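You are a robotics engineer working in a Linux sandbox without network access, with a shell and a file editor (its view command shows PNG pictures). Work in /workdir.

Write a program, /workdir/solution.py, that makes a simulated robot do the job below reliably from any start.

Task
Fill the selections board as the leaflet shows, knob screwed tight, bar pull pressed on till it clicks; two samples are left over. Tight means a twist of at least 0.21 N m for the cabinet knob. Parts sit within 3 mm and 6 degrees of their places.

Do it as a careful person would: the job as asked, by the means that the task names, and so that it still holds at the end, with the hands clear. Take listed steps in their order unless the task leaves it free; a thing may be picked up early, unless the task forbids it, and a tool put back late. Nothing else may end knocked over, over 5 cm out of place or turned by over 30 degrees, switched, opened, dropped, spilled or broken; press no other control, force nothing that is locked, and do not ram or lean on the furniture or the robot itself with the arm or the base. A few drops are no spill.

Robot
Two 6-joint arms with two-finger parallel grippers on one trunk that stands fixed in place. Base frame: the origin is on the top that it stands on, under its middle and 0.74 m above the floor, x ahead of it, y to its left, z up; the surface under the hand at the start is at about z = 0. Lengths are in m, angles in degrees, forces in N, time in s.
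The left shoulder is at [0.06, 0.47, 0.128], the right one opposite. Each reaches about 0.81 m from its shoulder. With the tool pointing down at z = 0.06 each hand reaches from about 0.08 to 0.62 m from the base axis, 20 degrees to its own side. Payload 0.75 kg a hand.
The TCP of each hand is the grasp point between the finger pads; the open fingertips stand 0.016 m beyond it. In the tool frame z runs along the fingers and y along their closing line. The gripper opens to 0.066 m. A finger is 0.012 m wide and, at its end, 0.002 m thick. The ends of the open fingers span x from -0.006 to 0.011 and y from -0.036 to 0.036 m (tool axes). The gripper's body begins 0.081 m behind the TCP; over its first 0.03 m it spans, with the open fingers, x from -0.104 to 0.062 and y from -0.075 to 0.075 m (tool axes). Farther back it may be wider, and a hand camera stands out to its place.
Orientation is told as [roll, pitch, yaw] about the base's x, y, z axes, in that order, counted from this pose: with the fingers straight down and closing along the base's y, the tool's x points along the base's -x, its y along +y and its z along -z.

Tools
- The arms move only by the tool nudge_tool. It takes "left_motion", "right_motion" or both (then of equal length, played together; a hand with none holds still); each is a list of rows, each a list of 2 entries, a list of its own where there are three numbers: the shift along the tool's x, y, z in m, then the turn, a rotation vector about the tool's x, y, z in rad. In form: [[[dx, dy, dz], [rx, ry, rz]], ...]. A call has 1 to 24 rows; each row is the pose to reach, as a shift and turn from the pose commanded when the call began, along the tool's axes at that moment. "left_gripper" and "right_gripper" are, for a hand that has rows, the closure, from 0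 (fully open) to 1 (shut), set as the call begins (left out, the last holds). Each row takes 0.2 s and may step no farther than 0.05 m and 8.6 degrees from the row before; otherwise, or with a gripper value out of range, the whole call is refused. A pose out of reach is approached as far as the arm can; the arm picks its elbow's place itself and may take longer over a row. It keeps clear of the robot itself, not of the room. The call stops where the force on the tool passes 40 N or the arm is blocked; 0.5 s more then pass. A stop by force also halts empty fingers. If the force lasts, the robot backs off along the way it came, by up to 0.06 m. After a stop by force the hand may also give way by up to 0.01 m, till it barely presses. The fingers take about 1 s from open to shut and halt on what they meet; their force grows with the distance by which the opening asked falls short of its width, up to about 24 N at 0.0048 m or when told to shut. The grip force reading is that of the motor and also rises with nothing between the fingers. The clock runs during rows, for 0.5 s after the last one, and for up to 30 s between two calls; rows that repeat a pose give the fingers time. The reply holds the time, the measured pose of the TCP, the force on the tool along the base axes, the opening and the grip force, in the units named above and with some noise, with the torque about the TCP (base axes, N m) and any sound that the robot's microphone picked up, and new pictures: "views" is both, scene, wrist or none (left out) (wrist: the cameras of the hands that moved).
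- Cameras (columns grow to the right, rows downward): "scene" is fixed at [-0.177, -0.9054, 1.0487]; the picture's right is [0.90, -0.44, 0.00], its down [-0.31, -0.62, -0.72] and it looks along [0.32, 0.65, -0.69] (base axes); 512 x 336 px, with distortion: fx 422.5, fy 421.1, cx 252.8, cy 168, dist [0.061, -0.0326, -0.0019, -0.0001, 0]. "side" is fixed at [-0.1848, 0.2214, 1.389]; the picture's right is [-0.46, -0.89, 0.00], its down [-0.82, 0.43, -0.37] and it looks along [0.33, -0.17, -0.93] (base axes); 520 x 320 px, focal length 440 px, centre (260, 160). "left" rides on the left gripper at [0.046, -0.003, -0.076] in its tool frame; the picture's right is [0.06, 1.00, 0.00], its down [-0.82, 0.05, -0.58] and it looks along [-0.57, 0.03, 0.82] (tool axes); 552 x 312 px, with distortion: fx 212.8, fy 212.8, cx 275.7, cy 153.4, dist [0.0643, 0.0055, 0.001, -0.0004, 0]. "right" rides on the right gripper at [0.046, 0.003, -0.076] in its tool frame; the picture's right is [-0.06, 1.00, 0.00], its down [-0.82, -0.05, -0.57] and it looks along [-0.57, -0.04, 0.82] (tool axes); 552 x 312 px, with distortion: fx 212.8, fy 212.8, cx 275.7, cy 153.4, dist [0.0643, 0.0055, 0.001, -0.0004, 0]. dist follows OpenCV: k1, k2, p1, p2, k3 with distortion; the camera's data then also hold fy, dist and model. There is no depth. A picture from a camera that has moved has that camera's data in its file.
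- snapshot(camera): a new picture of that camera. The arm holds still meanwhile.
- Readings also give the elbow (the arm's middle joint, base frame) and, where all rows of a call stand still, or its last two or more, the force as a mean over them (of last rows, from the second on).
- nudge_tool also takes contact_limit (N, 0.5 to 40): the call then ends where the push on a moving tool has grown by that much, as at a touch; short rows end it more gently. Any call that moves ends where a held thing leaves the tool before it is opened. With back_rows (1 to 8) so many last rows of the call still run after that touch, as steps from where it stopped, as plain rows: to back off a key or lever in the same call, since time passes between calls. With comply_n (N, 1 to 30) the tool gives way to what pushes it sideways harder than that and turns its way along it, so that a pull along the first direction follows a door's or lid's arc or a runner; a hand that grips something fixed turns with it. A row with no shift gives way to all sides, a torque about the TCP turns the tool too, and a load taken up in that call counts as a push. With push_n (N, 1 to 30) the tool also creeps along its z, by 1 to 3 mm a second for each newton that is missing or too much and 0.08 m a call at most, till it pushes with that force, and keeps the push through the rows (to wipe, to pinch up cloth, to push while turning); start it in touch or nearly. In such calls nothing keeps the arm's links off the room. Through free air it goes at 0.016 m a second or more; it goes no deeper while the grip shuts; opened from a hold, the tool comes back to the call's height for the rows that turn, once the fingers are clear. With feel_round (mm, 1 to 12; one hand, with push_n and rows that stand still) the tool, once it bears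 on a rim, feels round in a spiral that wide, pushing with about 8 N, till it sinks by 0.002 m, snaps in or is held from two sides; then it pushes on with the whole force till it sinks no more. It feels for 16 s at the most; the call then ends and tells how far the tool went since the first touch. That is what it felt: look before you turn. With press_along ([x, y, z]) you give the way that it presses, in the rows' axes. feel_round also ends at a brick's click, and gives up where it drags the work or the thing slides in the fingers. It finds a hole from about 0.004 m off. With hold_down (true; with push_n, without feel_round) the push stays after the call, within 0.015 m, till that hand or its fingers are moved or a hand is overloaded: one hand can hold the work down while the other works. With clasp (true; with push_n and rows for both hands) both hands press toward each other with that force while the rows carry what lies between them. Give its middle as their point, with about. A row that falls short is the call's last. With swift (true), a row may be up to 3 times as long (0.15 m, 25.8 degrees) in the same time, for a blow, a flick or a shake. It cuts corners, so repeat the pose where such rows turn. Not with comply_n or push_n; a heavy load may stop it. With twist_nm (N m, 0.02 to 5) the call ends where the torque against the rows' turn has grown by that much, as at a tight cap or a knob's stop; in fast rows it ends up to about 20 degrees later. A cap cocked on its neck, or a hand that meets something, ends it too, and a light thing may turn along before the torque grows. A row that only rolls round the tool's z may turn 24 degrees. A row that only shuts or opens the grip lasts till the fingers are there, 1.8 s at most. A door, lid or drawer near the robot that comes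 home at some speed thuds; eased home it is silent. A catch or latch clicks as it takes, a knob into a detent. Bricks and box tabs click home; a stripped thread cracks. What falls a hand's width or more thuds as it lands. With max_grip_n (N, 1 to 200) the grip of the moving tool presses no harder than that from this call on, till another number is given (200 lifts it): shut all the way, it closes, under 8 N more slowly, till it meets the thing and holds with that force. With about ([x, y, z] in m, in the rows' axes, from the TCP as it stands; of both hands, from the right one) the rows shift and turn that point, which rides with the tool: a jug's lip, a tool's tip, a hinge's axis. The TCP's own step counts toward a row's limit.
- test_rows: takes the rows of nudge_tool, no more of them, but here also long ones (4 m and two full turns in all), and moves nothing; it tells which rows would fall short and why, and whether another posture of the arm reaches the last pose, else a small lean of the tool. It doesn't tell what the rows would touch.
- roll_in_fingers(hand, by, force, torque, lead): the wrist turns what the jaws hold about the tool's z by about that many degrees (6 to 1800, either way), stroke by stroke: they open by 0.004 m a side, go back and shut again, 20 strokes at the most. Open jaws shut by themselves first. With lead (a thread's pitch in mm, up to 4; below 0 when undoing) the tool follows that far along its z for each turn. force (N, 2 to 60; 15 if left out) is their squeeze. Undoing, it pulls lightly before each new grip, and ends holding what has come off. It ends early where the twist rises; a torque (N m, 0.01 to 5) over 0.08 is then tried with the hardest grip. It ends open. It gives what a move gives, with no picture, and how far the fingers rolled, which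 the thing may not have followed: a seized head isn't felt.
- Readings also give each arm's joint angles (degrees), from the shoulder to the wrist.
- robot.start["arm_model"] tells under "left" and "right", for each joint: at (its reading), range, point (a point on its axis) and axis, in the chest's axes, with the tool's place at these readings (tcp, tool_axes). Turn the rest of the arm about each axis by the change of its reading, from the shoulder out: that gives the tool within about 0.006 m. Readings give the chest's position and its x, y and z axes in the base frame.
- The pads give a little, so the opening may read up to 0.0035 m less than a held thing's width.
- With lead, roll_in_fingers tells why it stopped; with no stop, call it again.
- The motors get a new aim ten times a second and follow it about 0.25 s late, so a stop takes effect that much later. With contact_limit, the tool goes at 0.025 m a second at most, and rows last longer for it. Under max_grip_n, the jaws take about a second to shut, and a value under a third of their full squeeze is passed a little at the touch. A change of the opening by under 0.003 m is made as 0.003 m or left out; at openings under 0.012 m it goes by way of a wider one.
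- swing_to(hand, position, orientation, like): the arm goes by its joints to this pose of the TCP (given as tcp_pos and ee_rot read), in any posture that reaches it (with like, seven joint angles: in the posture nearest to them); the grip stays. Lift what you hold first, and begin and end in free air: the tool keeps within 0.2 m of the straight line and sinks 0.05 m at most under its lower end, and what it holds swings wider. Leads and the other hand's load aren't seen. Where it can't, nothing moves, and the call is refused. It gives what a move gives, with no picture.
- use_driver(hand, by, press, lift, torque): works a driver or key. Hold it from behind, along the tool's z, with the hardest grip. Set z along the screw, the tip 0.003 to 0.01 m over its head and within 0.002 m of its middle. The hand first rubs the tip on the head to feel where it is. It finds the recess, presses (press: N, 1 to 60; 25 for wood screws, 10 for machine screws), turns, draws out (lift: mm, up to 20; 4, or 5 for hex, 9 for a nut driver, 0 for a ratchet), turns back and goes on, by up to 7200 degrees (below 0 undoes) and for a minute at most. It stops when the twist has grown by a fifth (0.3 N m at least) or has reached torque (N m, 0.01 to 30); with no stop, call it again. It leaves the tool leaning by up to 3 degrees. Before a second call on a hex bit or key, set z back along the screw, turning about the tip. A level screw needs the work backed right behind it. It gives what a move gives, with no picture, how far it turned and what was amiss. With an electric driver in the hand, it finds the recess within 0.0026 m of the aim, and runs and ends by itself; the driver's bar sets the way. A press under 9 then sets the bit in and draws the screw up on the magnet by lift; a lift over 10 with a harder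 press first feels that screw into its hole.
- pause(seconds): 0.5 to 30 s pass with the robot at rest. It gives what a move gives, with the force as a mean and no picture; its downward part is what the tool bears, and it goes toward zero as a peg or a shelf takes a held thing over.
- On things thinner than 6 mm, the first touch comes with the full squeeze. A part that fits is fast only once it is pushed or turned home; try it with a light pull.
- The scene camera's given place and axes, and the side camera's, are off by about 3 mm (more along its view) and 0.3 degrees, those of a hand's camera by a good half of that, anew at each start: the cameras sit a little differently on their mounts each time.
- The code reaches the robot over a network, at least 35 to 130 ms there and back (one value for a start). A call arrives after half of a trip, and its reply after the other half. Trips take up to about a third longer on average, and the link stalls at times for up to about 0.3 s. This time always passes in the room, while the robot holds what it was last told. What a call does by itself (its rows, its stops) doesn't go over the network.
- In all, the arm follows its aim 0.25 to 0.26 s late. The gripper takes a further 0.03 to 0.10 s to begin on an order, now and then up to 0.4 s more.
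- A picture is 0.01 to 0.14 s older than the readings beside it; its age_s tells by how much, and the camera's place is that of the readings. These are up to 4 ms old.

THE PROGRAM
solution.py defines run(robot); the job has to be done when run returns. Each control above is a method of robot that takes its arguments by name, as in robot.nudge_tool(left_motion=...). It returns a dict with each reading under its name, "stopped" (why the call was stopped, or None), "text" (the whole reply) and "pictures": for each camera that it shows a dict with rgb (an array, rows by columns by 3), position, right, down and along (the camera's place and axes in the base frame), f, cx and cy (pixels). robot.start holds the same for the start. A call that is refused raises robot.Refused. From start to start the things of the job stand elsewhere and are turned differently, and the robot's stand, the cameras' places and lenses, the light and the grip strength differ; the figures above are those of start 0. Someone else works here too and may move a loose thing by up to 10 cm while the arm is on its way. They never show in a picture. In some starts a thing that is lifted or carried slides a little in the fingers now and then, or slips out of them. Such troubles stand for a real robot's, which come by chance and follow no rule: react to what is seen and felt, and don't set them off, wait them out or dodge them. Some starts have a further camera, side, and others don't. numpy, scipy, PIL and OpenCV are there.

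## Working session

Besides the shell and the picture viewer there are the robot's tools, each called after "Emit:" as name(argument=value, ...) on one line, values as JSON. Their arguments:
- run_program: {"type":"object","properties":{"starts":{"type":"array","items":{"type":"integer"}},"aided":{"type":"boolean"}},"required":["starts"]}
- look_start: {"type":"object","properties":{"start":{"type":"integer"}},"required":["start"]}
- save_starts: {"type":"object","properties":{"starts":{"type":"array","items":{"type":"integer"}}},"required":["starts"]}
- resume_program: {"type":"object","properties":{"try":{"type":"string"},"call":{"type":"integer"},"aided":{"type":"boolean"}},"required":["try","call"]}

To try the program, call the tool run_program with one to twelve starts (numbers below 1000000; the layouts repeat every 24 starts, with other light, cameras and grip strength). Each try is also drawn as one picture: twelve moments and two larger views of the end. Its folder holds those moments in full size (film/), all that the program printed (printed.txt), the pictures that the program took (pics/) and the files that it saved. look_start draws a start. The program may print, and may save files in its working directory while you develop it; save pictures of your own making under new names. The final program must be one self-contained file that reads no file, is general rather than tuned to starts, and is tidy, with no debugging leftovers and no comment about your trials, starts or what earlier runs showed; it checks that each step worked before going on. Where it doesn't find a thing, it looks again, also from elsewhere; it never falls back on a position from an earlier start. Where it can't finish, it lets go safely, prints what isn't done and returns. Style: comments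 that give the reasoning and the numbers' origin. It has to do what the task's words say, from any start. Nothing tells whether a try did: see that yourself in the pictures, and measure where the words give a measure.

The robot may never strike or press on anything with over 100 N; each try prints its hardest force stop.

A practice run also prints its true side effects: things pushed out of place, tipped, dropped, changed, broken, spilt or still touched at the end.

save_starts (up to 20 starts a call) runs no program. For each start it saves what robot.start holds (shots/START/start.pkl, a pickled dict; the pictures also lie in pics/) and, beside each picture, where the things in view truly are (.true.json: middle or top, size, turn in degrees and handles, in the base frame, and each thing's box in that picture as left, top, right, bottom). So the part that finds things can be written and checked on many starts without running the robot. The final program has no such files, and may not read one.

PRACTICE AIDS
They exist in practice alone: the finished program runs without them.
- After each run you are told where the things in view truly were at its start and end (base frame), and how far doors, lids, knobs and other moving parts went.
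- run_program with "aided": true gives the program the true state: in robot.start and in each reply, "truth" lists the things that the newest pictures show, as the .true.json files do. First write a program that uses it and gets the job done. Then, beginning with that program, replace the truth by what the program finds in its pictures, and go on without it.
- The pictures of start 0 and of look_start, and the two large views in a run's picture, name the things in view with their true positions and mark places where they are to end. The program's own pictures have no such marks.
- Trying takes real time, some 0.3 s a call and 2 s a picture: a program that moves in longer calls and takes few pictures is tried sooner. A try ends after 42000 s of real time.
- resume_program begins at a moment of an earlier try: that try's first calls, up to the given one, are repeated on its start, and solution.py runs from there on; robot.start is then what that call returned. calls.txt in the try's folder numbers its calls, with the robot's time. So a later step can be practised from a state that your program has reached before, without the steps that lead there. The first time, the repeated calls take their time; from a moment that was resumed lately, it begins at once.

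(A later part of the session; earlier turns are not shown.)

View /workdir/tmp/m_scene_0.png

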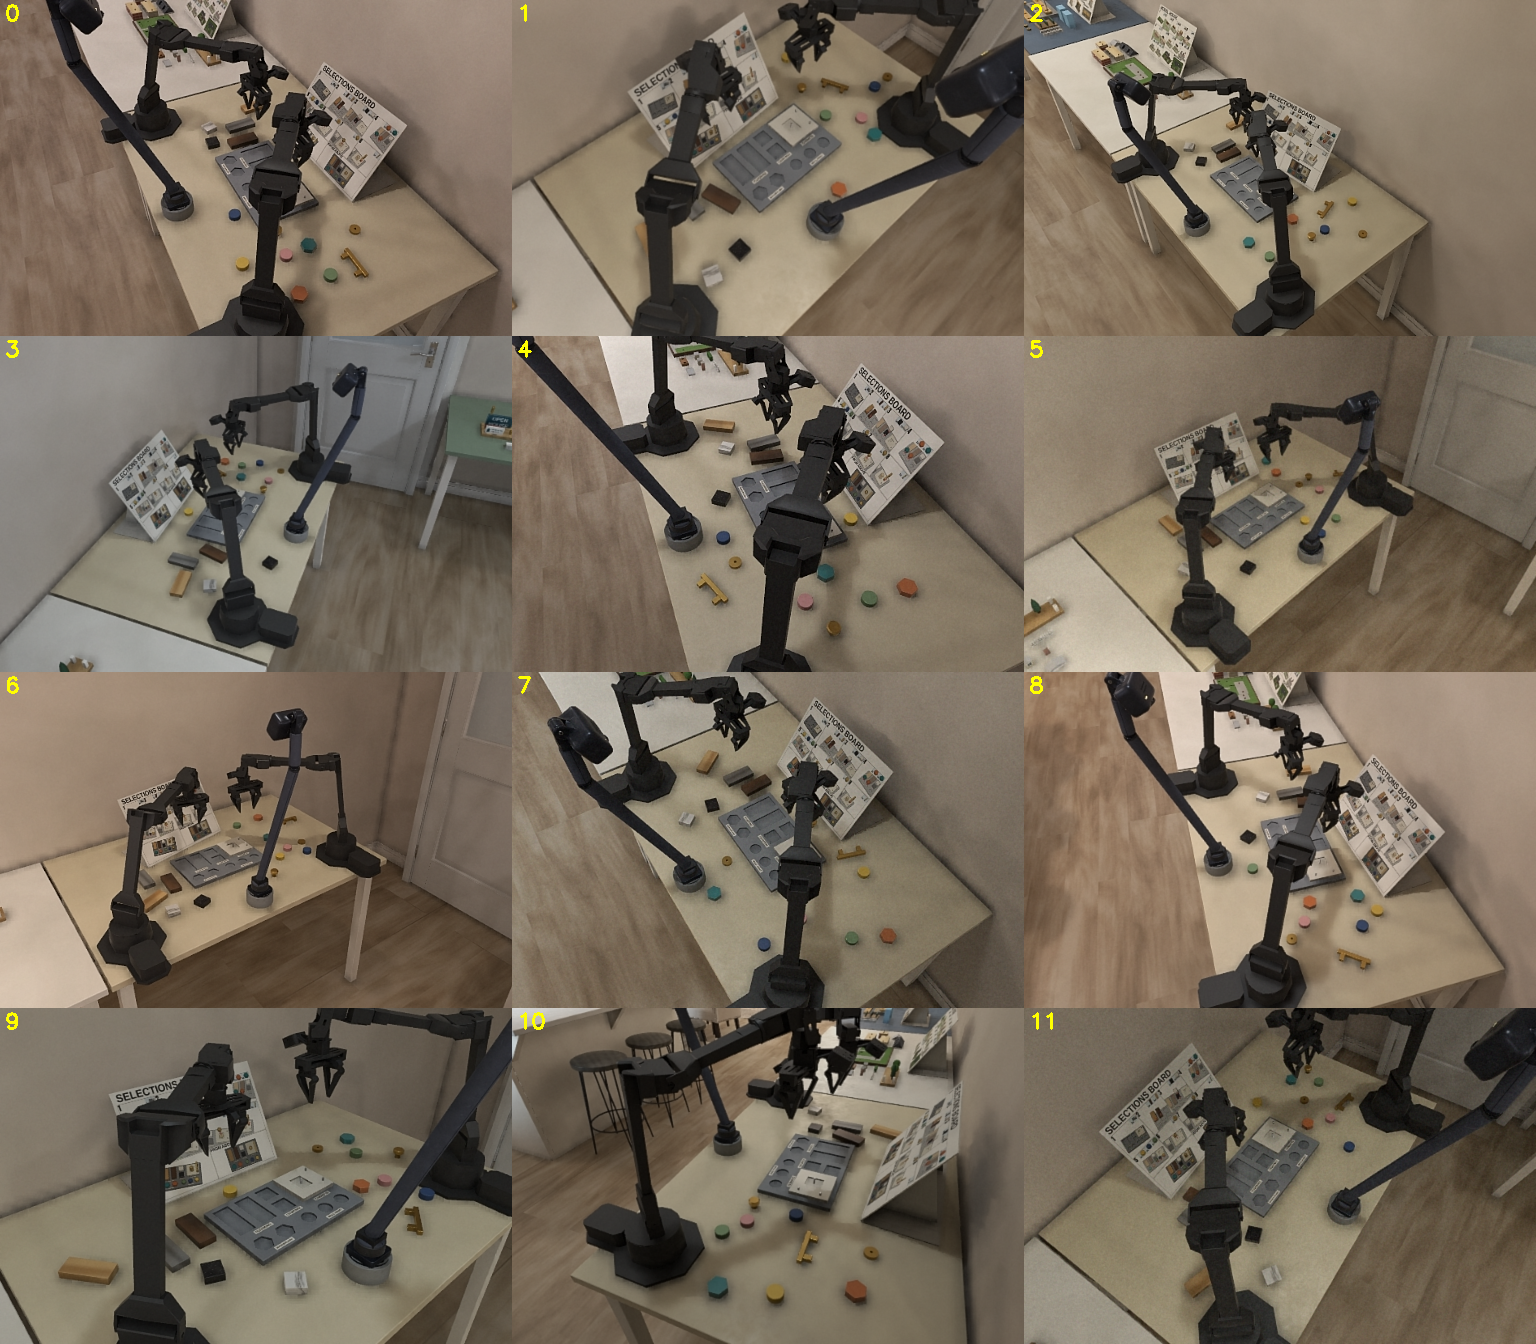

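View /workdir/tmp/m_side_0.png

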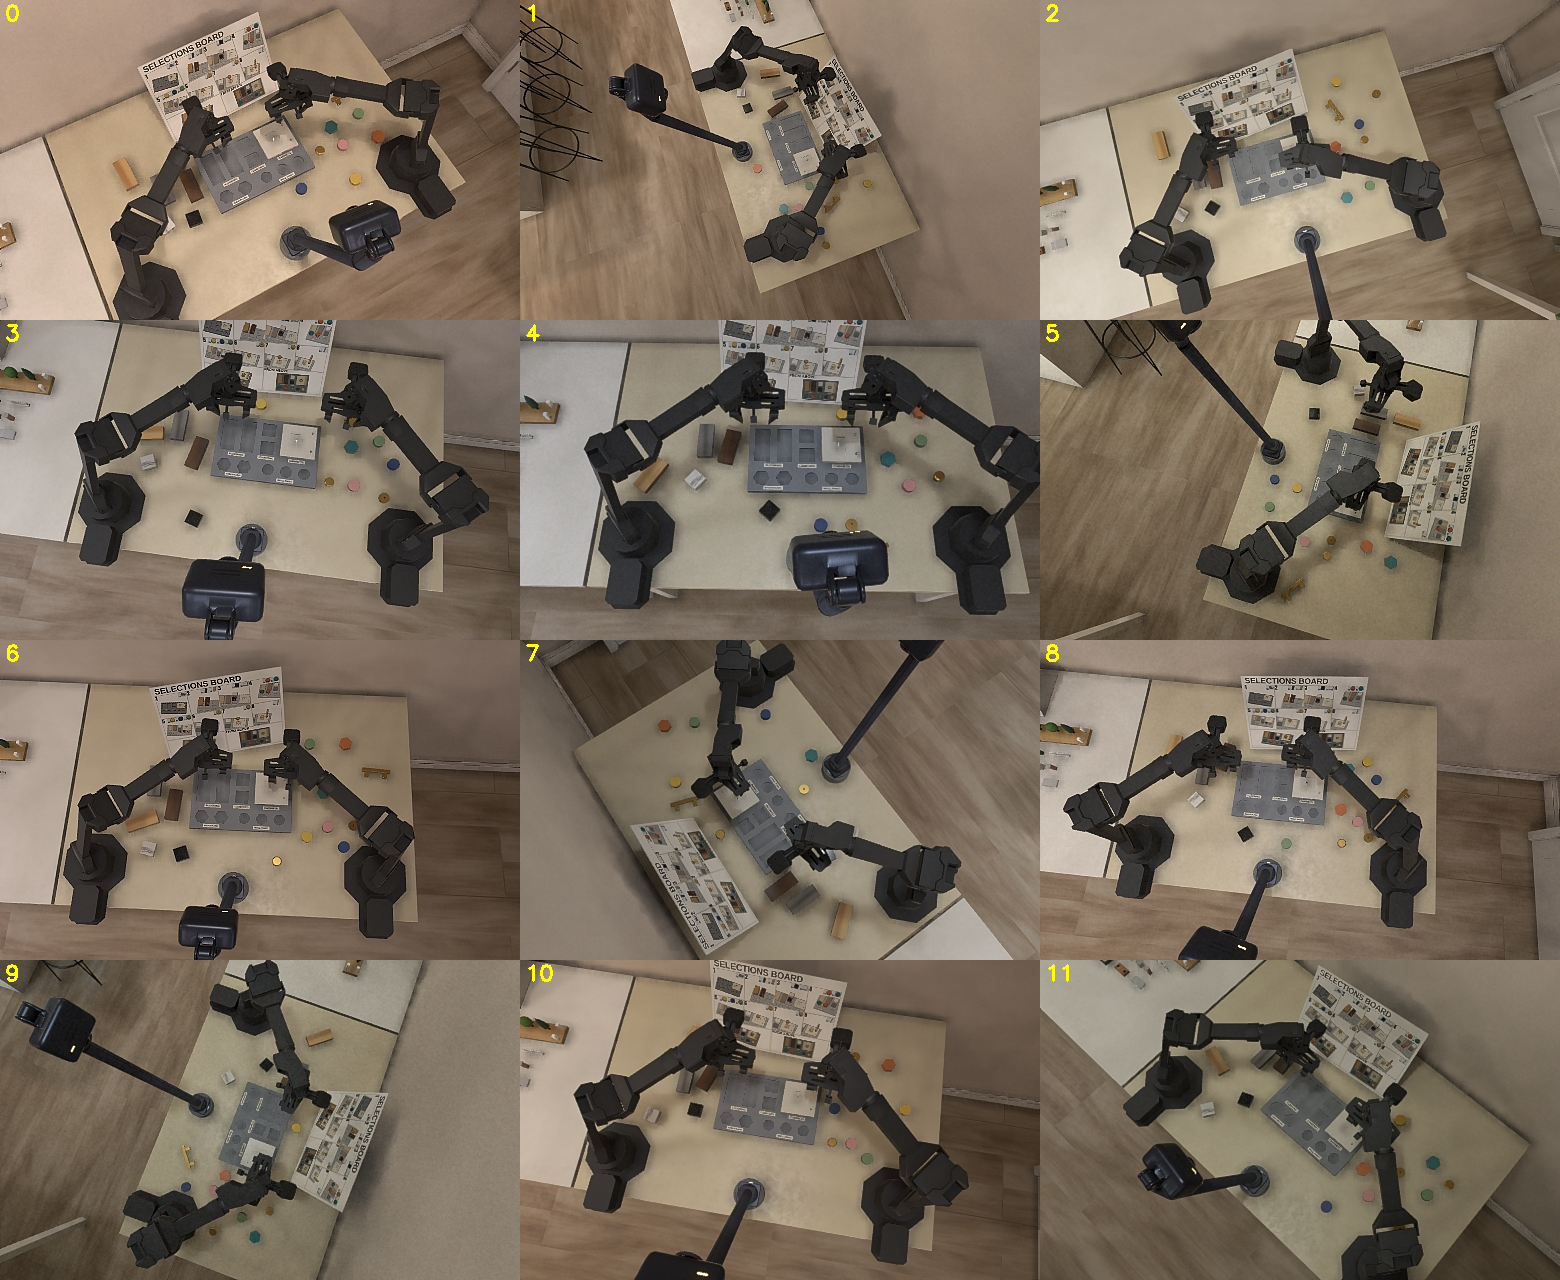

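View /workdir/tmp/m_left_0.png

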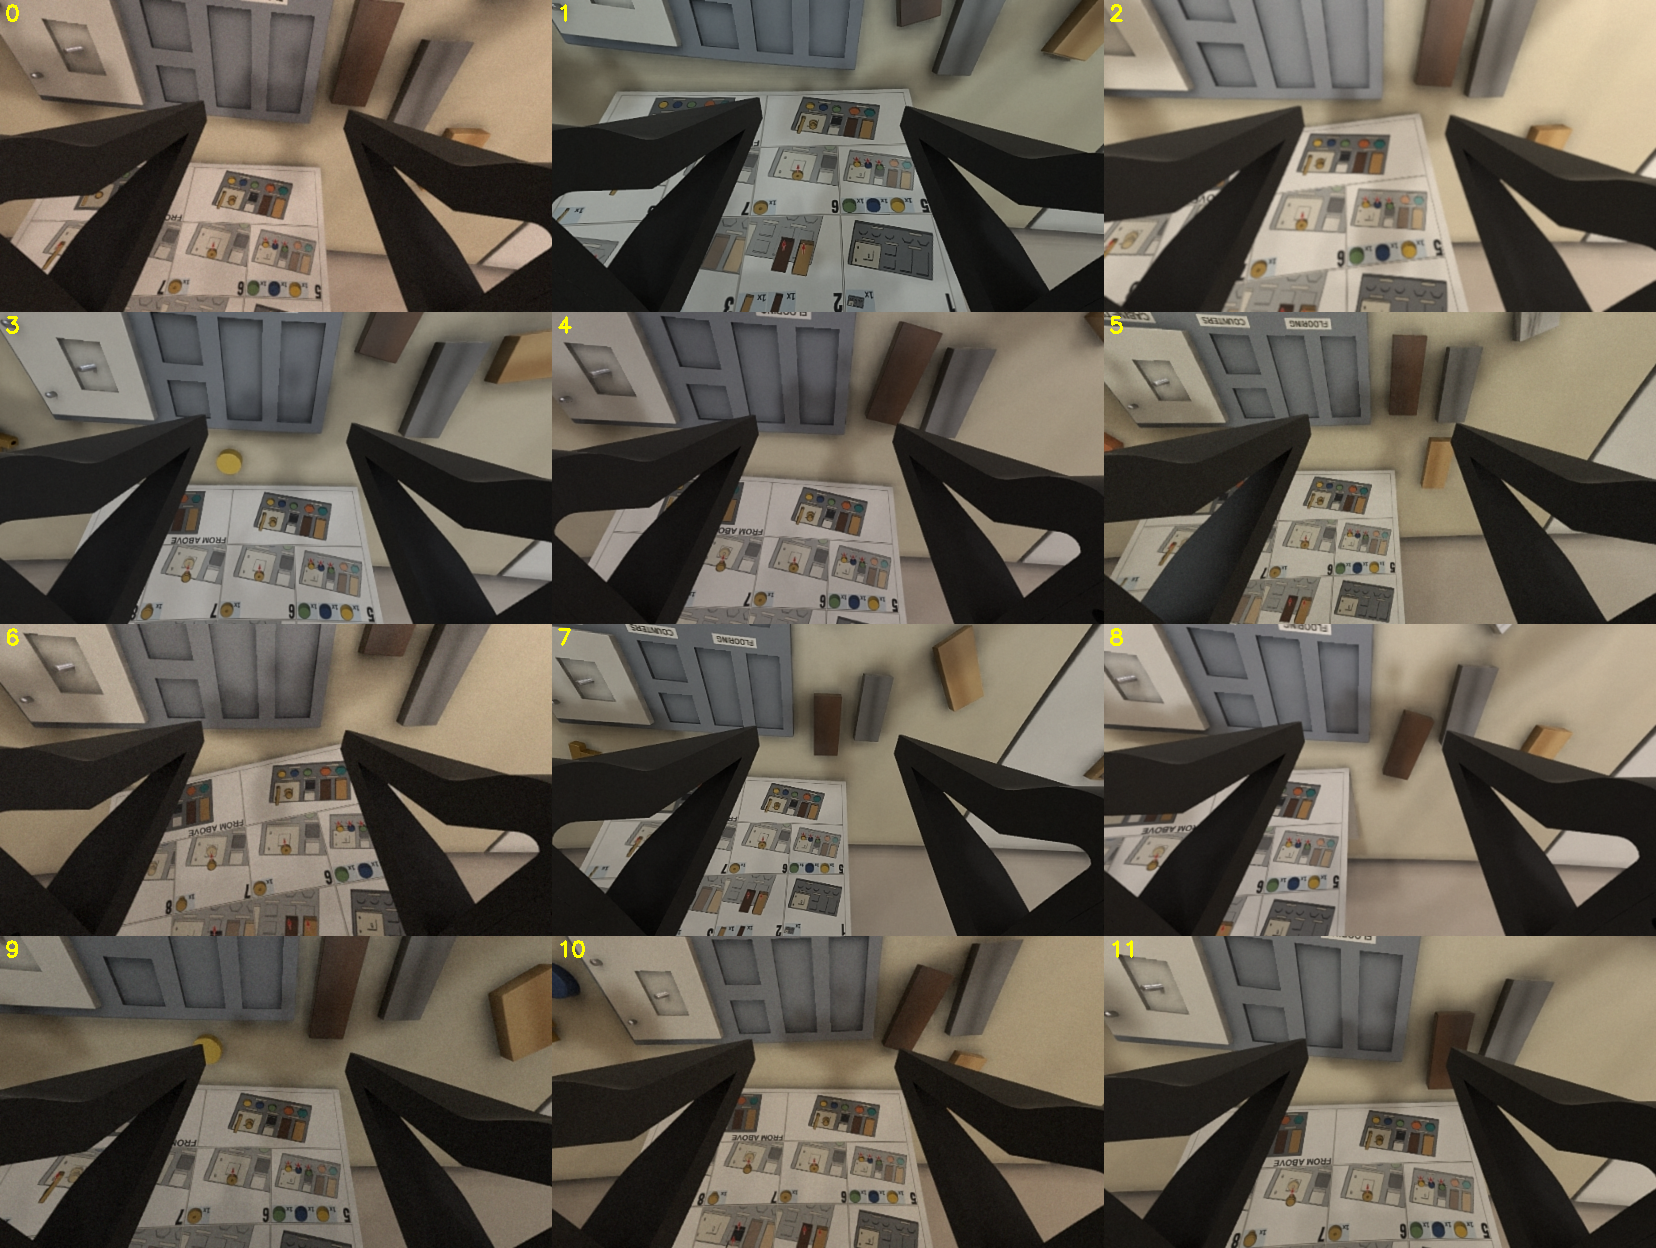

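```bash
cd /workdir; python3 -c "
import json,glob
for s in range(24):
    T={}
    for f in glob.glob(f'shots/{s}/pics/*.true.json'):
        for t in json.load(open(f))['things']: T[t['name']]=t
    print(s,len(T),' | '.join(f\"{n.split()[0][:4]}{n.split()[1][:2]} {t['centre'][0]*1000:.0f},{t['centre'][1]*1000:.0f},{t['yaw']:.0f}\" for n,t in sorted(T.items())))
"; python3 -c "
import json,glob,collections
S=collections.defaultdict(set)
for f in glob.glob(f'/workdir/shots/*/pics/*.true.json'):
    for t in json.load(open(f))['things']: S[t['name']].add((tuple(t['size']),t['tilt'],tuple(t['foot_top_z']),tuple(sorted(t.keys()))))
for k,v in S.items(): print(k,[x[:3] for x in v], set(x[3] for x in v) if len(set(x[3] for x in v))>1 else '')
"
```

```text
0 16 ashfl 360,300,-90 | barpu 381,-417,0 | bluepa 151,-107,67 | cabikn 237,-226,-81 | granco 221,249,84 | greepa 301,-422,-17 | knobba 460,-319,104 | marbco 243,337,102 | oakfl 467,389,93 | oranhe 192,-435,-36 | pinkpa 222,-310,-90 | selebo 305,-10,-90 | selele 606,-7,-87 | tealhe 299,-309,-155 | walnfl 329,212,-92 | yellpa 96,-282,169
1 16 ashfl 310,250,-90 | barpu 330,-397,-66 | bluepa 231,-498,-92 | cabikn 393,-301,91 | granco 99,228,3 | greepa 259,-281,-125 | knobba 232,-569,161 | marbco 94,326,-19 | oakfl 286,391,-102 | oranhe 43,-108,-94 | pinkpa 172,-360,-90 | selebo 255,-60,-90 | selele 501,-2,-85 | tealhe 101,-340,1 | walnfl 254,169,-73 | yellpa 538,-368,132
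2 16 ashfl 360,350,-90 | barpu 459,-250,-71 | bluepa 379,-332,71 | cabikn 311,-330,-19 | granco 218,324,-137 | greepa 130,-298,146 | knobba 482,-439,-18 | marbco 229,447,-46 | oakfl 518,463,-89 | oranhe 316,-211,38 | pinkpa 222,-260,-90 | selebo 305,40,-90 | selele 560,72,-83 | tealhe 109,-196,135 | walnfl 344,283,-94 | yellpa 574,-294,56
3 16 ashfl 360,300,-90 | barpu 482,-293,-113 | bluepa 312,-437,-15 | cabikn 220,-227,-136 | granco 46,195,163 | greepa 387,-385,30 | knobba 194,-413,147 | marbco 213,378,-156 | oakfl 316,403,8 | oranhe 481,-388,4 | pinkpa 222,-310,-90 | selebo 305,-10,-90 | selele 619,37,-88 | tealhe 355,-293,91 | walnfl 267,223,-102 | yellpa 473,31,-145
4 16 ashfl 360,300,-90 | barpu 19,-191,20 | bluepa 98,-48,106 | cabikn 249,-399,178 | granco 138,99,49 | greepa 370,-361,-173 | knobba 102,-136,32 | marbco 230,320,-130 | oakfl 245,454,58 | oranhe 474,-370,15 | pinkpa 222,-310,-90 | selebo 305,-10,-90 | selele 605,45,-93 | tealhe 307,-256,123 | walnfl 340,226,-102 | yellpa 460,-123,174
5 16 ashfl 360,300,-90 | barpu 230,-487,145 | bluepa 39,-108,42 | cabikn 314,-339,151 | granco 116,219,14 | greepa 53,-219,26 | knobba 316,-278,19 | marbco 273,384,-71 | oakfl 505,291,-93 | oranhe 449,-263,92 | pinkpa 222,-310,-90 | selebo 305,-10,-90 | selele 610,-4,-92 | tealhe 548,-295,-79 | walnfl 344,219,-92 | yellpa 136,-118,-98
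6 16 ashfl 360,300,-90 | barpu 426,-481,-4 | bluepa 155,-365,-18 | cabikn 94,-139,-41 | granco 106,184,-69 | greepa 526,-243,92 | knobba 233,-400,148 | marbco 118,296,169 | oakfl 212,329,22 | oranhe 534,-373,-77 | pinkpa 222,-310,-90 | selebo 305,-10,-90 | selele 577,70,-77 | tealhe 346,-296,153 | walnfl 276,227,-94 | yellpa 185,-239,114
7 16 ashfl 360,300,-90 | barpu 505,-200,-109 | bluepa 82,-320,153 | cabikn 464,-35,-22 | granco 206,229,-105 | greepa 314,-444,163 | knobba 135,-5,41 | marbco 100,218,129 | oakfl 296,427,-53 | oranhe 411,-495,-100 | pinkpa 222,-310,-90 | selebo 305,-10,-90 | selele 611,64,-91 | tealhe 39,-92,127 | walnfl 394,225,-88 | yellpa 491,-286,-173
8 16 ashfl 360,300,-90 | barpu 322,-468,52 | bluepa 393,-373,-33 | cabikn 134,-256,91 | granco 131,101,-142 | greepa 113,-53,146 | knobba 166,-355,12 | marbco 241,307,53 | oakfl 439,436,-96 | oranhe 262,-244,12 | pinkpa 222,-310,-90 | selebo 305,-10,-90 | selele 586,-68,-85 | tealhe 425,-262,95 | walnfl 424,224,-103 | yellpa 463,-332,-91
9 16 ashfl 310,300,-90 | barpu 24,-219,-142 | bluepa 62,-338,66 | cabikn 232,-460,-30 | granco 195,261,-113 | greepa 320,-371,51 | knobba 419,-309,-159 | marbco 61,151,-129 | oakfl 369,455,129 | oranhe 196,-238,-1 | pinkpa 172,-310,-90 | selebo 255,-10,-90 | selele 565,32,-93 | tealhe 397,-425,-139 | walnfl 333,211,-92 | yellpa 407,49,-93
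10 16 ashfl 360,300,-90 | barpu 398,-332,-178 | bluepa 335,-238,12 | cabikn 213,-244,126 | granco 250,241,87 | greepa 179,-369,167 | knobba 541,-287,141 | marbco 206,386,80 | oakfl 504,311,-104 | oranhe 526,-409,95 | pinkpa 222,-310,-90 | selebo 305,-10,-90 | selele 604,18,-93 | tealhe 249,-515,-114 | walnfl 381,221,-108 | yellpa 370,-481,62
11 16 ashfl 360,300,-90 | barpu 215,-412,-5 | bluepa 101,-230,14 | cabikn 428,-482,-7 | granco 187,229,112 | greepa 356,-450,-30 | knobba 354,-337,11 | marbco 70,300,-123 | oakfl 224,413,164 | oranhe 279,-239,-64 | pinkpa 222,-310,-90 | selebo 305,-10,-90 | selele 600,80,-84 | tealhe 455,-399,169 | walnfl 400,228,95 | yellpa 498,-221,150
12 16 ashfl 360,300,-90 | barpu 419,-249,75 | bluepa 468,-106,151 | cabikn 379,-324,-18 | granco 100,118,-157 | greepa 100,-208,-146 | knobba 252,-424,-18 | marbco 289,373,12 | oakfl 494,441,-112 | oranhe 102,-94,-31 | pinkpa 222,-310,-90 | selebo 305,-10,-90 | selele 614,7,-92 | tealhe 368,-453,-1 | walnfl 432,223,88 | yellpa 411,-388,-166
13 16 ashfl 360,300,-90 | barpu 461,-479,61 | bluepa 422,-285,-21 | cabikn 255,-412,-44 | granco 138,236,-172 | greepa 192,-500,27 | knobba 115,-336,50 | marbco 161,316,99 | oakfl 423,490,124 | oranhe 320,-353,106 | pinkpa 222,-310,-90 | selebo 305,-10,-90 | selele 604,-4,-91 | tealhe 421,-389,28 | walnfl 407,225,-94 | yellpa 461,-66,46
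14 16 ashfl 360,300,-90 | barpu 438,-265,-39 | bluepa 219,-243,-145 | cabikn 250,-495,157 | granco 208,226,122 | greepa 334,-319,-1 | knobba 24,-92,145 | marbco 67,210,160 | oakfl 279,446,-7 | oranhe 297,-253,108 | pinkpa 222,-310,-90 | selebo 305,-10,-90 | selele 608,-19,-91 | tealhe 111,-154,-149 | walnfl 355,224,-84 | yellpa 112,-335,95
15 16 ashfl 310,350,-90 | barpu 190,-394,-22 | bluepa 74,-77,100 | cabikn 477,-230,-109 | granco 182,307,-65 | greepa 417,-383,-27 | knobba 264,-368,-151 | marbco 68,239,19 | oakfl 264,475,63 | oranhe 324,-187,100 | pinkpa 172,-260,-90 | selebo 255,40,-90 | selele 554,39,-90 | tealhe 12,-155,-51 | walnfl 313,284,-89 | yellpa 296,-258,62
16 16 ashfl 360,300,-90 | barpu 340,-357,-86 | bluepa 125,-239,48 | cabikn 453,-149,-176 | granco 185,236,-136 | greepa 135,-78,101 | knobba 228,-425,-10 | marbco 96,184,21 | oakfl 517,310,107 | oranhe 490,-349,-32 | pinkpa 222,-310,-90 | selebo 305,-10,-90 | selele 594,-42,-88 | tealhe 299,-287,50 | walnfl 383,224,-90 | yellpa 330,-481,-11
17 16 ashfl 310,350,-90 | barpu 346,-253,122 | bluepa 129,-343,-47 | cabikn 83,-277,-55 | granco 272,273,138 | greepa 74,-174,5 | knobba 206,-199,163 | marbco 213,425,-101 | oakfl 448,443,77 | oranhe 85,-10,2 | pinkpa 172,-260,-90 | selebo 255,40,-90 | selele 568,96,-92 | tealhe 334,-408,-47 | walnfl 410,202,-172 | yellpa 427,-90,90
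18 16 ashfl 310,350,-90 | barpu 399,-352,-166 | bluepa 99,-224,-99 | cabikn 23,-199,-71 | granco 72,160,-12 | greepa 333,-240,58 | knobba 85,-343,40 | marbco 35,277,-70 | oakfl 374,464,-14 | oranhe 180,-405,-94 | pinkpa 172,-260,-90 | selebo 255,40,-90 | selele 512,77,-95 | tealhe 440,-249,-100 | walnfl 289,282,-93 | yellpa 254,-374,-48
19 16 ashfl 360,300,-90 | barpu 306,-432,-178 | bluepa 314,-233,-74 | cabikn 218,-513,-170 | granco 239,208,-7 | greepa 424,-267,53 | knobba 450,-43,-80 | marbco 75,137,-18 | oakfl 284,410,-63 | oranhe 53,-108,-155 | pinkpa 222,-310,-90 | selebo 305,-10,-90 | selele 602,-32,-85 | tealhe 383,-458,115 | walnfl 402,232,-84 | yellpa 384,-353,-99
20 15 ashfl 360,300,-90 | barpu 245,-434,101 | bluepa 86,-210,-71 | cabikn 410,-282,-158 | granco 31,174,51 | greepa 171,-238,89 | knobba 455,-120,-27 | marbco 258,250,-86 | oakfl 267,384,-73 | oranhe 49,-313,118 | selebo 305,-10,-90 | selele 611,-95,-94 | tealhe 70,-113,-24 | walnfl 401,207,-87 | yellpa 452,-367,135
21 16 ashfl 310,350,-90 | barpu 315,-275,-64 | bluepa 469,-281,127 | cabikn 194,-186,110 | granco 138,286,-64 | greepa 104,45,173 | knobba 393,-192,110 | marbco -18,297,-36 | oakfl 250,425,83 | oranhe 163,-350,40 | pinkpa 172,-260,-90 | selebo 255,40,-90 | selele 566,98,-88 | tealhe 271,-391,52 | walnfl 292,259,-86 | yellpa 413,-119,92
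22 16 ashfl 360,250,-90 | barpu 421,-461,170 | bluepa 326,-539,149 | cabikn 115,-274,-133 | granco 138,143,-27 | greepa 33,-336,-162 | knobba 444,-332,144 | marbco 176,356,-96 | oakfl 491,298,87 | oranhe 187,-484,-25 | pinkpa 222,-360,-90 | selebo 305,-60,-90 | selele 621,-23,-90 | tealhe 473,-86,-179 | walnfl 436,162,-95 | yellpa 331,-439,-130
23 15 ashfl 360,300,-90 | barpu 386,-324,-118 | bluepa 183,-451,168 | cabikn 163,-265,-15 | granco 232,244,2 | greepa 16,-307,135 | knobba 336,-403,179 | marbco 236,309,-85 | oakfl 255,405,-103 | oranhe 111,-79,-154 | selebo 305,-10,-90 | selele 585,-12,-92 | tealhe 529,-331,-74 | walnfl 402,228,-79 | yellpa 371,-237,-87
oak flooring sample [((0.046, 0.11, 0.019), 0, (0.0, 0.019)), ((0.046, 0.11, 0.019), 0, (0.0, 0.019))] {('centre', 'foot_top_z', 'name', 'size', 'tilt', 'yaw'), ('box', 'centre', 'foot_top_z', 'name', 'size', 'tilt', 'yaw')}
walnut flooring sample [((0.046, 0.11, 0.019), 0, (0.0, 0.019)), ((0.046, 0.11, 0.019), 0, (0.0, 0.019))] {('centre', 'foot_top_z', 'name', 'size', 'tilt', 'yaw'), ('box', 'centre', 'foot_top_z', 'name', 'size', 'tilt', 'yaw')}
marble counter sample [((0.045, 0.045, 0.02), 0, (0.0, 0.02)), ((0.045, 0.045, 0.02), 0, (0.0, 0.02))] {('centre', 'foot_top_z', 'name', 'size', 'tilt', 'yaw'), ('box', 'centre', 'foot_top_z', 'name', 'size', 'tilt', 'yaw')}
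granite counter sample [((0.045, 0.045, 0.02), 0, (0.0, 0.02)), ((0.045, 0.045, 0.02), 0, (0.0, 0.02))] {('centre', 'foot_top_z', 'name', 'size', 'tilt', 'yaw'), ('box', 'centre', 'foot_top_z', 'name', 'size', 'tilt', 'yaw')}
teal hexagon tile [((0.048, 0.042, 0.018), 0, (0.0, 0.018)), ((0.048, 0.042, 0.018), 0, (0.0, 0.018))] {('centre', 'foot_top_z', 'name', 'size', 'tilt', 'yaw'), ('box', 'centre', 'foot_top_z', 'name', 'size', 'tilt', 'yaw')}
orange hexagon tile [((0.048, 0.042, 0.018), 0, (0.0, 0.018)), ((0.048, 0.042, 0.018), 0, (0.0, 0.018))] {('centre', 'foot_top_z', 'name', 'size', 'tilt', 'yaw'), ('box', 'centre', 'foot_top_z', 'name', 'size', 'tilt', 'yaw')}
green paint puck [((0.038, 0.038, 0.018), 0, (0.0, 0.018)), ((0.038, 0.038, 0.018), 0, (0.0, 0.018))] {('centre', 'foot_top_z', 'name', 'size', 'tilt', 'yaw'), ('box', 'centre', 'foot_top_z', 'name', 'size', 'tilt', 'yaw')}
blue paint puck [((0.038, 0.038, 0.018), 0, (0.0, 0.018)), ((0.038, 0.038, 0.018), 0, (0.0, 0.018))] {('centre', 'foot_top_z', 'name', 'size', 'tilt', 'yaw'), ('box', 'centre', 'foot_top_z', 'name', 'size', 'tilt', 'yaw')}
yellow paint puck [((0.038, 0.038, 0.018), 0, (0.0, 0.018)), ((0.038, 0.038, 0.018), 0, (0.0, 0.018))] {('centre', 'foot_top_z', 'name', 'size', 'tilt', 'yaw'), ('box', 'centre', 'foot_top_z', 'name', 'size', 'tilt', 'yaw')}
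knob backplate [((0.034, 0.034, 0.01), 0, (0.0, 0.01)), ((0.034, 0.034, 0.01), 0, (0.0, 0.01))] {('centre', 'foot_top_z', 'name', 'size', 'tilt', 'yaw'), ('box', 'centre', 'foot_top_z', 'name', 'size', 'tilt', 'yaw')}
cabinet knob [((0.032, 0.032, 0.029), 0, (0.0, 0.029)), ((0.032, 0.032, 0.029), 0, (0.0, 0.029))] {('centre', 'foot_top_z', 'name', 'size', 'tilt', 'yaw'), ('box', 'centre', 'foot_top_z', 'name', 'size', 'tilt', 'yaw')}
bar pull [((0.013, 0.1, 0.033), 90, (0.0, 0.013)), ((0.013, 0.1, 0.033), 90, (0.0, 0.013))] {('centre', 'foot_top_z', 'name', 'size', 'tilt', 'yaw'), ('box', 'centre', 'foot_top_z', 'name', 'size', 'tilt', 'yaw')}
selections board [((0.35, 0.22, 0.045), 0, (0.0, 0.045))] 
pink paint puck [((0.038, 0.038, 0.018), 0, (0.0, 0.018)), ((0.038, 0.038, 0.018), 0, (0.0, 0.018))] {('centre', 'foot_top_z', 'name', 'size', 'tilt', 'yaw'), ('box', 'centre', 'foot_top_z', 'name', 'size', 'tilt', 'yaw')}
ash flooring sample [((0.046, 0.11, 0.019), 0, (0.0, 0.019)), ((0.046, 0.11, 0.019), 0, (0.0, 0.019))] {('centre', 'foot_top_z', 'name', 'size', 'tilt', 'yaw'), ('box', 'centre', 'foot_top_z', 'name', 'size', 'tilt', 'yaw')}
selections leaflet [((0.42, 0.193, 0.265), 0, (0.0, 0.265))] 
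```

```bash
cd /workdir; mkdir -p dev; cat > dev/lib0.py <<'EOF'
import numpy as np, cv2, pickle, time
from scipy.spatial.transform import Rotation as Rot
R0=np.diag([-1.,1.,-1.])
def rpy(r,p,y): return Rot.from_euler('xyz',[r,p,y],degrees=True).as_matrix()@R0
def torpy(R): return Rot.from_matrix(R@R0).as_euler('xyz',degrees=True)
LOG=[]
class Arm:
    def __init__(s,robot,side):
        s.robot=robot;s.side=side;s.take(robot.start);s.cp=s.p.copy();s.cR=s.R.copy()
    def take(s,r):
        s.r=r
        s.p=np.array(r[s.side+'_tcp_pos']);s.R=rpy(*r[s.side+'_ee_rot']);s.f=np.array(r[s.side+'_ft_force']);s.w=r[s.side+'_width']
        s.q=r[s.side+'_joint angles']
    def rows(s,p,R,step=0.04,ang=7.5,hold=0):
        d=s.cR.T@(np.array(p)-s.cp);rv=Rot.from_matrix(s.cR.T@R).as_rotvec()
        n=int(max(1,np.ceil(np.linalg.norm(d)/step),np.ceil(np.degrees(np.linalg.norm(rv))/ang)))
        rows=[[list(d*k/n),list(rv*k/n)] for k in range(1,n+1)]
        return rows+[rows[-1]]*hold
    def go(s,p,R=None,grip=None,step=0.04,hold=1,say=True,**kw):
        R=s.cR if R is None else R
        p=np.array(p,float)
        while True:
            rows=s.rows(p,R,step,hold=hold)
            part=len(rows)>24
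            rows=rows[:24]
            a={s.side+'_motion':[[[float(x) for x in u] for u in r] for r in rows]}
            if grip is not None:a[s.side+'_gripper']=grip
            r=s.robot.nudge_tool(**a,**kw)
            s.take(r)
            s.cp=s.cp+s.cR@np.array(rows[-1][0]);s.cR=s.cR@Rot.from_rotvec(rows[-1][1]).as_matrix()
            if say: print(s.side,'t',r['time_s'],'cmd',s.cp.round(4),torpy(s.cR).round(1),'err',((s.p-s.cp)*1000).round(1),np.degrees(Rot.from_matrix(s.R@s.cR.T).as_rotvec()).round(1),'F',s.f,'w',s.w,'q',s.q,r['stopped'])
            if not part or r['stopped']: return r
    def snap(s,tag='',cam=None):
        r=s.robot.snapshot(camera=cam or s.side)
        LOG.append((tag,r))
        return r
def dump(): pickle.dump(LOG,open('log.pkl','wb'))
EOF
cat > dev/e1.py <<'EOF'
def run(robot):
    L=Arm(robot,'left');Rr=Arm(robot,'right')
    LOG.append(('start',robot.start))
    r=Rr.go([0.30,-0.35,0.25],rpy(0,0,0))
    print(r['text']);print(r.keys())
    for y in (0.12,0.0,-0.1):
        for x,z,pt in ((0.42,0.22,-15),(0.47,0.27,-30),(0.52,0.30,-45)):
            L.go([x,y,z],rpy(0,pt,0));r=L.snap('leaf')
    print(r['text']);print(r.keys())
    for y in (0.1,0.0,-0.1):
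        for x,z in ((0.3,0.2),(0.2,0.2),(0.15,0.12),(0.25,0.10),(0.32,0.10)):
            L.go([x,y,z],rpy(0,0,0));L.snap('board')
    dump()
EOF
cat dev/lib0.py dev/e1.py > solution.py
```

```text
(no output)
```

Emit:
run_program(starts=[0], aided=true)

```text
start 0: the program ran to its end; ended at 28 s after 49 calls; force stops 7, the hardest at 40 N; side effects: none; picture: runs/004_start0/film.png
truly, at the start (base frame, m): oak flooring sample middle [0.467, 0.389, 0.01], turned 93.0 degrees; walnut flooring sample middle [0.329, 0.212, 0.01], turned -92.0 degrees; marble counter sample middle [0.243, 0.337, 0.01], turned 102.0 degrees; granite counter sample middle [0.221, 0.249, 0.01], turned 84.0 degrees; teal hexagon tile middle [0.299, -0.309, 0.009], turned -155.0 degrees; orange hexagon tile middle [0.192, -0.435, 0.009], turned -36.0 degrees; green paint puck middle [0.301, -0.422, 0.009], turned -17.0 degrees; blue paint puck middle [0.151, -0.107, 0.009], turned 67.0 degrees; yellow paint puck middle [0.096, -0.282, 0.009], turned 169.0 degrees; knob backplate middle [0.46, -0.319, 0.005], turned 104.0 degrees; cabinet knob middle [0.237, -0.226, 0.015], turned -81.0 degrees; bar pull middle [0.381, -0.417, 0.007], turned 0.0 degrees; selections board middle [0.305, -0.01, 0.023], turned -90.0 degrees; ash flooring sample middle [0.36, 0.3, 0.01], turned -90.0 degrees; pink paint puck middle [0.222, -0.31, 0.009], turned -90.0 degrees; selections leaflet middle [0.606, -0.007, 0.133], turned -87.0 degrees
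truly, at the end (base frame, m): oak flooring sample middle [0.467, 0.389, 0.01], turned 93.0 degrees; walnut flooring sample middle [0.329, 0.212, 0.01], turned -92.0 degrees; marble counter sample middle [0.243, 0.337, 0.01], turned 102.0 degrees; granite counter sample middle [0.221, 0.249, 0.01], turned 84.0 degrees; teal hexagon tile middle [0.299, -0.309, 0.009], turned -155.0 degrees; orange hexagon tile middle [0.192, -0.435, 0.009], turned -36.0 degrees; green paint puck middle [0.301, -0.422, 0.009], turned -17.0 degrees; blue paint puck middle [0.151, -0.107, 0.009], turned 67.0 degrees; yellow paint puck middle [0.096, -0.282, 0.009], turned 169.0 degrees; knob backplate middle [0.46, -0.319, 0.005], turned 104.0 degrees; cabinet knob middle [0.237, -0.226, 0.015], turned -81.0 degrees; bar pull middle [0.381, -0.417, 0.007], turned 0.0 degrees; selections leaflet middle [0.606, -0.007, 0.133], turned -87.0 degrees; selections board middle [0.305, -0.01, 0.023], turned -90.0 degrees; pink paint puck middle [0.222, -0.31, 0.009], turned -90.0 degrees; ash flooring sample middle [0.36, 0.3, 0.01], turned -90.0 degrees
7.6, 94.4, 40.0] None
left t 17.5 cmd [0.32 0.1  0.1 ] [ 0.  0. -0.] err [200.4 -47.2 116.7] [ 10.7 -40.2  -3.4] F [-3.1  4.1 -8.8] w 0.066 q [53.5, 57.2, 0.0, 8.1, -37.6, 94.3, 40.0] None
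left t 18.4 cmd [0.3 0.  0.2] [ 0.  0. -0.] err [219.   52.   16.9] [ 10.7 -40.1  -3.4] F [ 1.5 -0.5 -4.8] w 0.066 q [53.6, 57.0, 0.0, 8.5, -37.6, 94.3, 40.1] None
left t 19.5 cmd [0.2 0.  0.2] [ 0.  0. -0.] err [310.6  53.3  -4. ] [ 14.2 -37.4  -4. ] F [-2.   4.2 -5.3] w 0.066 q [54.3, 58.9, 0.0, 8.1, -38.2, 97.3, 39.6] stopped in row 1 (left hand): the force on the tool passed its limit at 40 N (the readings are from after the stop); the commanded pose is now the measured one
left t 20.6 cmd [0.15 0.   0.12] [ 0.  0. -0.] err [361.2  59.7  40.5] [ 18.4 -33.5  -6. ] F [ 4.1 -6.1  2.9] w 0.066 q [53.8, 62.0, 0.0, 8.3, -38.0, 99.2, 37.7] stopped in row 2 (left hand): the force on the tool passed its limit at 40 N (the readings are from after the stop); the commanded pose is now the measured one
left t 21.4 cmd [ 0.25 -0.    0.1 ] [ 0.  0. -0.] err [262.6  57.9  55.6] [ 18.4 -33.6  -5.9] F [-3.2  3.2 -7.9] w 0.066 q [53.8, 62.2, 0.0, 8.9, -38.0, 98.4, 38.3] None
left t 22.2 cmd [ 0.32 -0.    0.1 ] [ 0.  0. -0.] err [192.5  58.   55.6] [ 18.4 -33.6  -6. ] F [-0.8  1.6 -7.7] w 0.066 q [53.8, 62.0, 0.0, 9.4, -38.0, 98.2, 38.4] None
left t 23.1 cmd [ 0.3 -0.1  0.2] [ 0.  0. -0.] err [211.6 156.5 -41.7] [ 18.  -34.   -5.8] F [-1.   1.8 -7.6] w 0.066 q [54.0, 61.4, 0.0, 10.0, -38.0, 97.9, 38.9] None
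left t 24.5 cmd [ 0.2 -0.1  0.2] [ 0.  0. -0.] err [289.3 157.3 -60.9] [ 22.5 -30.1  -6.2] F [  8.6 -13.3   6.3] w 0.066 q [55.7, 64.2, 0.0, 7.8, -38.8, 103.8, 38.1] stopped in row 3 (left hand): the force on the tool passed its limit at 40 N (the readings are from after the stop); the commanded pose is now the measured one
left t 26.0 cmd [ 0.15 -0.1   0.12] [ 0.  0. -0.] err [336.1 167.3 -21.8] [ 27.9 -25.4  -8.6] F [ 16.3 -21.5  11.2] w 0.066 q [55.3, 68.1, 0.0, 8.0, -39.0, 106.2, 35.8] stopped in row 2 (left hand): the force on the tool passed its limit at 40 N (the readings are from after the stop); the commanded pose is now the measured one
left t 26.9 cmd [ 0.25 -0.1   0.1 ] [ 0.  0. -0.] err [237.9 165.5  -8.3] [ 27.8 -25.8  -8.7] F [-3.5  4.9 -7.1] w 0.066 q [55.3, 68.5, 0.0, 8.6, -39.0, 105.1, 36.5] None
left t 27.7 cmd [ 0.32 -0.1   0.1 ] [ 0.  0. -0.] err [168.7 166.  -10.3] [ 28.  -25.6  -8.6] F [-1.3  2.2 -6.3] w 0.066 q [55.2, 68.0, 0.0, 10.0, -38.9, 104.5, 36.9] None
```

```bash
cd /workdir; ls runs/004_start0 ; cut -c1-420 runs/004_start0/printed.txt | head -70; head -8 runs/004_start0/calls.txt | cut -c1-300
```

```text
calls.txt
film
film.png
log.pkl
pics
printed.txt
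solution.py
right t 2.0 cmd [ 0.3  -0.35  0.25] [-0.  0.  0.] err [ 0.9  1.1 -0.5] [ 0.4 -0.2 -0.3] F [7.4 4.1 3.2] w 0.066 q [26.5, -17.1, 0.0, 103.9, 0.3, 92.9, 26.7] None
time_s: 2.0
left_tcp_pos: [0.3324, 0.117, 0.2145]
left_ee_rot: [0.8, 0.6, -0.3]
left_ft_force: [1.0, -1.4, 0.7]
left_ft_torque: [0.01, 0.01, 0.01]
left_width: 0.066
left_gripper_force: 0.1
left_joint angles: [52.3, 18.1, 0.0, 68.2, 0.0, 94.7, 52.0]
left_elbow: [0.1521, 0.351, 0.3951]
right_tcp_pos: [0.3009, -0.3489, 0.2495]
right_ee_rot: [0.4, -0.2, -0.3]
right_ft_force: [7.4, 4.1, 3.2]
right_ft_torque: [0.03, -0.35, -0.01]
right_width: 0.066
right_gripper_force: 0.1
right_joint angles: [26.5, -17.1, 0.0, 103.9, 0.3, 92.9, 26.7]
right_elbow: [0.0321, -0.4839, 0.4319]
right joints allow a turn about the tool's z of: [140.0, -200.0]
chest position: [-0.0, -0.0001, 0.128]
chest axes: [[1.0, 0.0, 0.0], [0.0, 1.0, 0.0], [0.0, 0.0, 1.0]]
dict_keys(['stopped', 'text', 'time_s', 'left_tcp_pos', 'left_ee_rot', 'left_ft_force', 'left_ft_torque', 'left_width', 'left_gripper_force', 'left_joint angles', 'left_elbow', 'right_tcp_pos', 'right_ee_rot', 'right_ft_force', 'right_ft_torque', 'right_width', 'right_gripper_force', 'right_joint angles', 'right_elbow', "right joints allow a turn about the tool's z of", 'chest position', 'chest axes', 'truth', 'pictu
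left t 3.3 cmd [0.42 0.12 0.22] [  0. -15.  -0.] err [-3.1  0.6  0.8] [-0.1  0.5  0.2] F [-10.5  10.4  -5. ] w 0.066 q [48.7, 21.7, 0.0, 62.7, -10.8, 85.9, 48.6] None
left t 4.6 cmd [0.47 0.12 0.27] [ -0. -30.   0.] err [-4.1  0.7  2. ] [-0.1  0.5  0.2] F [-11.7  10.6  -6.2] w 0.066 q [48.6, 23.2, 0.0, 54.2, -21.8, 82.7, 47.6] None
left t 6.0 cmd [0.52 0.12 0.3 ] [ -0. -45.   0.] err [-3.4 -0.7  0.8] [ 0.   0.8 -0.1] F [-11.9  12.4  -8.1] w 0.066 q [47.8, 25.1, 0.0, 51.4, -32.6, 73.2, 48.7] None
left t 7.4 cmd [0.42 0.   0.22] [  0. -15.  -0.] err [37.  44.6 35.3] [ -0.8 -11.7   0.1] F [-1.7  3.2  1.3] w 0.066 q [54.0, 46.6, 0.0, 14.9, -21.2, 100.7, 46.8] None
left t 8.3 cmd [ 0.47 -0.    0.27] [ -0. -30.   0.] err [ -7.5  46.6 -12.8] [-0.   1.6  0.1] F [-3.4  6.6 -0.4] w 0.066 q [54.0, 47.2, 0.0, 13.8, -23.0, 100.5, 46.1] None
left t 9.3 cmd [ 0.52 -0.    0.3 ] [ -0. -45.   0.] err [-39.9  46.2 -30.6] [-0.1 10.6 -0.3] F [-2.1  3.1  1.5] w 0.066 q [54.0, 47.9, 0.0, 12.2, -27.3, 96.9, 44.8] None
left t 10.1 cmd [ 0.42 -0.1   0.22] [  0. -15.  -0.] err [ 60.4 146.2  49.9] [ -0.2 -19.5  -0.2] F [0.2 0.7 1.4] w 0.066 q [54.0, 48.2, 0.0, 11.7, -27.3, 97.1, 44.7] None
left t 11.0 cmd [ 0.47 -0.1   0.27] [ -0. -30.   0.] err [ 13.8 147.6   8.5] [-0.3 -6.7  0.1] F [-1.6  2.2  1.7] w 0.066 q [54.1, 47.6, 0.0, 11.9, -29.0, 95.9, 44.8] None
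left t 12.4 cmd [ 0.52 -0.1   0.3 ] [ -0. -45.   0.] err [  9.3 144.   -3.3] [ 0.3 -5.8 -0.7] F [-0.6  0.5 -5.4] w 0.066 q [53.5, 50.4, 0.0, 9.7, -38.5, 85.0, 43.6] None
taken
dict_keys(['stopped', 'text', 'taken', 'truth', 'pictures'])
left t 13.6 cmd [0.3 0.1 0.2] [ 0.  0. -0.] err [218.6 -44.5  75.3] [  4.5 -44.7  -1.5] F [ 11.3 -14.5  11.6] w 0.066 q [53.3, 52.2, 0.0, 7.5, -37.0, 92.2, 40.7] stopped in row 2 (left hand): the force on the tool passed its limit at 40 N (the readings are from after the stop); the commanded pose is now the measured one
left t 14.7 cmd [0.2 0.1 0.2] [ 0.  0. -0.] err [315.9 -46.8  47.6] [  8.  -42.4  -2.3] F [ 0.4 -0.5 -4. ] w 0.066 q [53.8, 54.6, 0.0, 7.5, -37.7, 94.0, 40.4] stopped in row 2 (left hand): the force on the tool passed its limit at 40 N (the readings are from after the stop); the commanded pose is now the measured one
left t 15.8 cmd [0.15 0.1  0.12] [ 0.  0. -0.] err [368.1 -44.6  98.3] [ 11.3 -39.6  -3.5] F [ 15.4 -19.8  13.3] w 0.066 q [53.5, 57.1, 0.0, 7.6, -37.6, 95.4, 39.3] stopped in row 2 (left hand): the force on the tool passed its limit at 40 N (the readings are from after the stop); the commanded pose is now the measured one
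left t 16.7 cmd [0.25 0.1  0.1 ] [ 0.  0. -0.] err [269.9 -47.1 118.7] [ 10.6 -40.2  -3.3] F [-1.2  2.  -4.5] w 0.066 q [53.5, 57.0, 0.0, 8.0, -37.6, 94.4, 40.0] None
left t 17.5 cmd [0.32 0.1  0.1 ] [ 0.  0. -0.] err [200.4 -47.2 116.7] [ 10.7 -40.2  -3.4] F [-3.1  4.1 -8.8] w 0.066 q [53.5, 57.2, 0.0, 8.1, -37.6, 94.3, 40.0] None
left t 18.4 cmd [0.3 0.  0.2] [ 0.  0. -0.] err [219.   52.   16.9] [ 10.7 -40.1  -3.4] F [ 1.5 -0.5 -4.8] w 0.066 q [53.6, 57.0, 0.0, 8.5, -37.6, 94.3, 40.1] None
left t 19.5 cmd [0.2 0.  0.2] [ 0.  0. -0.] err [310.6  53.3  -4. ] [ 14.2 -37.4  -4. ] F [-2.   4.2 -5.3] w 0.066 q [54.3, 58.9, 0.0, 8.1, -38.2, 97.3, 39.6] stopped in row 1 (left hand): the force on the tool passed its limit at 40 N (the readings are from after the stop); the commanded pose is now the measured one
left t 20.6 cmd [0.15 0.   0.12] [ 0.  0. -0.] err [361.2  59.7  40.5] [ 18.4 -33.5  -6. ] F [ 4.1 -6.1  2.9] w 0.066 q [53.8, 62.0, 0.0, 8.3, -38.0, 99.2, 37.7] stopped in row 2 (left hand): the force on the tool passed its limit at 40 N (the readings are from after the stop); the commanded pose is now the measured one
left t 21.4 cmd [ 0.25 -0.    0.1 ] [ 0.  0. -0.] err [262.6  57.9  55.6] [ 18.4 -33.6  -5.9] F [-3.2  3.2 -7.9] w 0.066 q [53.8, 62.2, 0.0, 8.9, -38.0, 98.4, 38.3] None
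left t 22.2 cmd [ 0.32 -0.    0.1 ] [ 0.  0. -0.] err [192.5  58.   55.6] [ 18.4 -33.6  -6. ] F [-0.8  1.6 -7.7] w 0.066 q [53.8, 62.0, 0.0, 9.4, -38.0, 98.2, 38.4] None
left t 23.1 cmd [ 0.3 -0.1  0.2] [ 0.  0. -0.] err [211.6 156.5 -41.7] [ 18.  -34.   -5.8] F [-1.   1.8 -7.6] w 0.066 q [54.0, 61.4, 0.0, 10.0, -38.0, 97.9, 38.9] None
left t 24.5 cmd [ 0.2 -0.1  0.2] [ 0.  0. -0.] err [289.3 157.3 -60.9] [ 22.5 -30.1  -6.2] F [  8.6 -13.3   6.3] w 0.066 q [55.7, 64.2, 0.0, 7.8, -38.8, 103.8, 38.1] stopped in row 3 (left hand): the force on the tool passed its limit at 40 N (the readings are from after the stop); the commanded pose is now the measured one
left t 26.0 cmd [ 0.15 -0.1   0.12] [ 0.  0. -0.] err [336.1 167.3 -21.8] [ 27.9 -25.4  -8.6] F [ 16.3 -21.5  11.2] w 0.066 q [55.3, 68.1, 0.0, 8.0, -39.0, 106.2, 35.8] stopped in row 2 (left hand): the force on the tool passed its limit at 40 N (the readings are from after the stop); the commanded pose is now the measured one
left t 26.9 cmd [ 0.25 -0.1   0.1 ] [ 0.  0. -0.] err [237.9 165.5  -8.3] [ 27.8 -25.8  -8.7] F [-3.5  4.9 -7.1] w 0.066 q [55.3, 68.5, 0.0, 8.6, -39.0, 105.1, 36.5] None
left t 27.7 cmd [ 0.32 -0.1   0.1 ] [ 0.  0. -0.] err [168.7 166.  -10.3] [ 28.  -25.6  -8.6] F [-1.3  2.2 -6.3] w 0.066 q [55.2, 68.0, 0.0, 10.0, -38.9, 104.5, 36.9] None
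1 2.0 s nudge_tool
2 3.3 s nudge_tool
3 3.4 s snapshot
4 4.6 s nudge_tool
5 4.6 s snapshot
6 6.0 s nudge_tool
7 6.1 s snapshot
8 7.4 s nudge_tool
```

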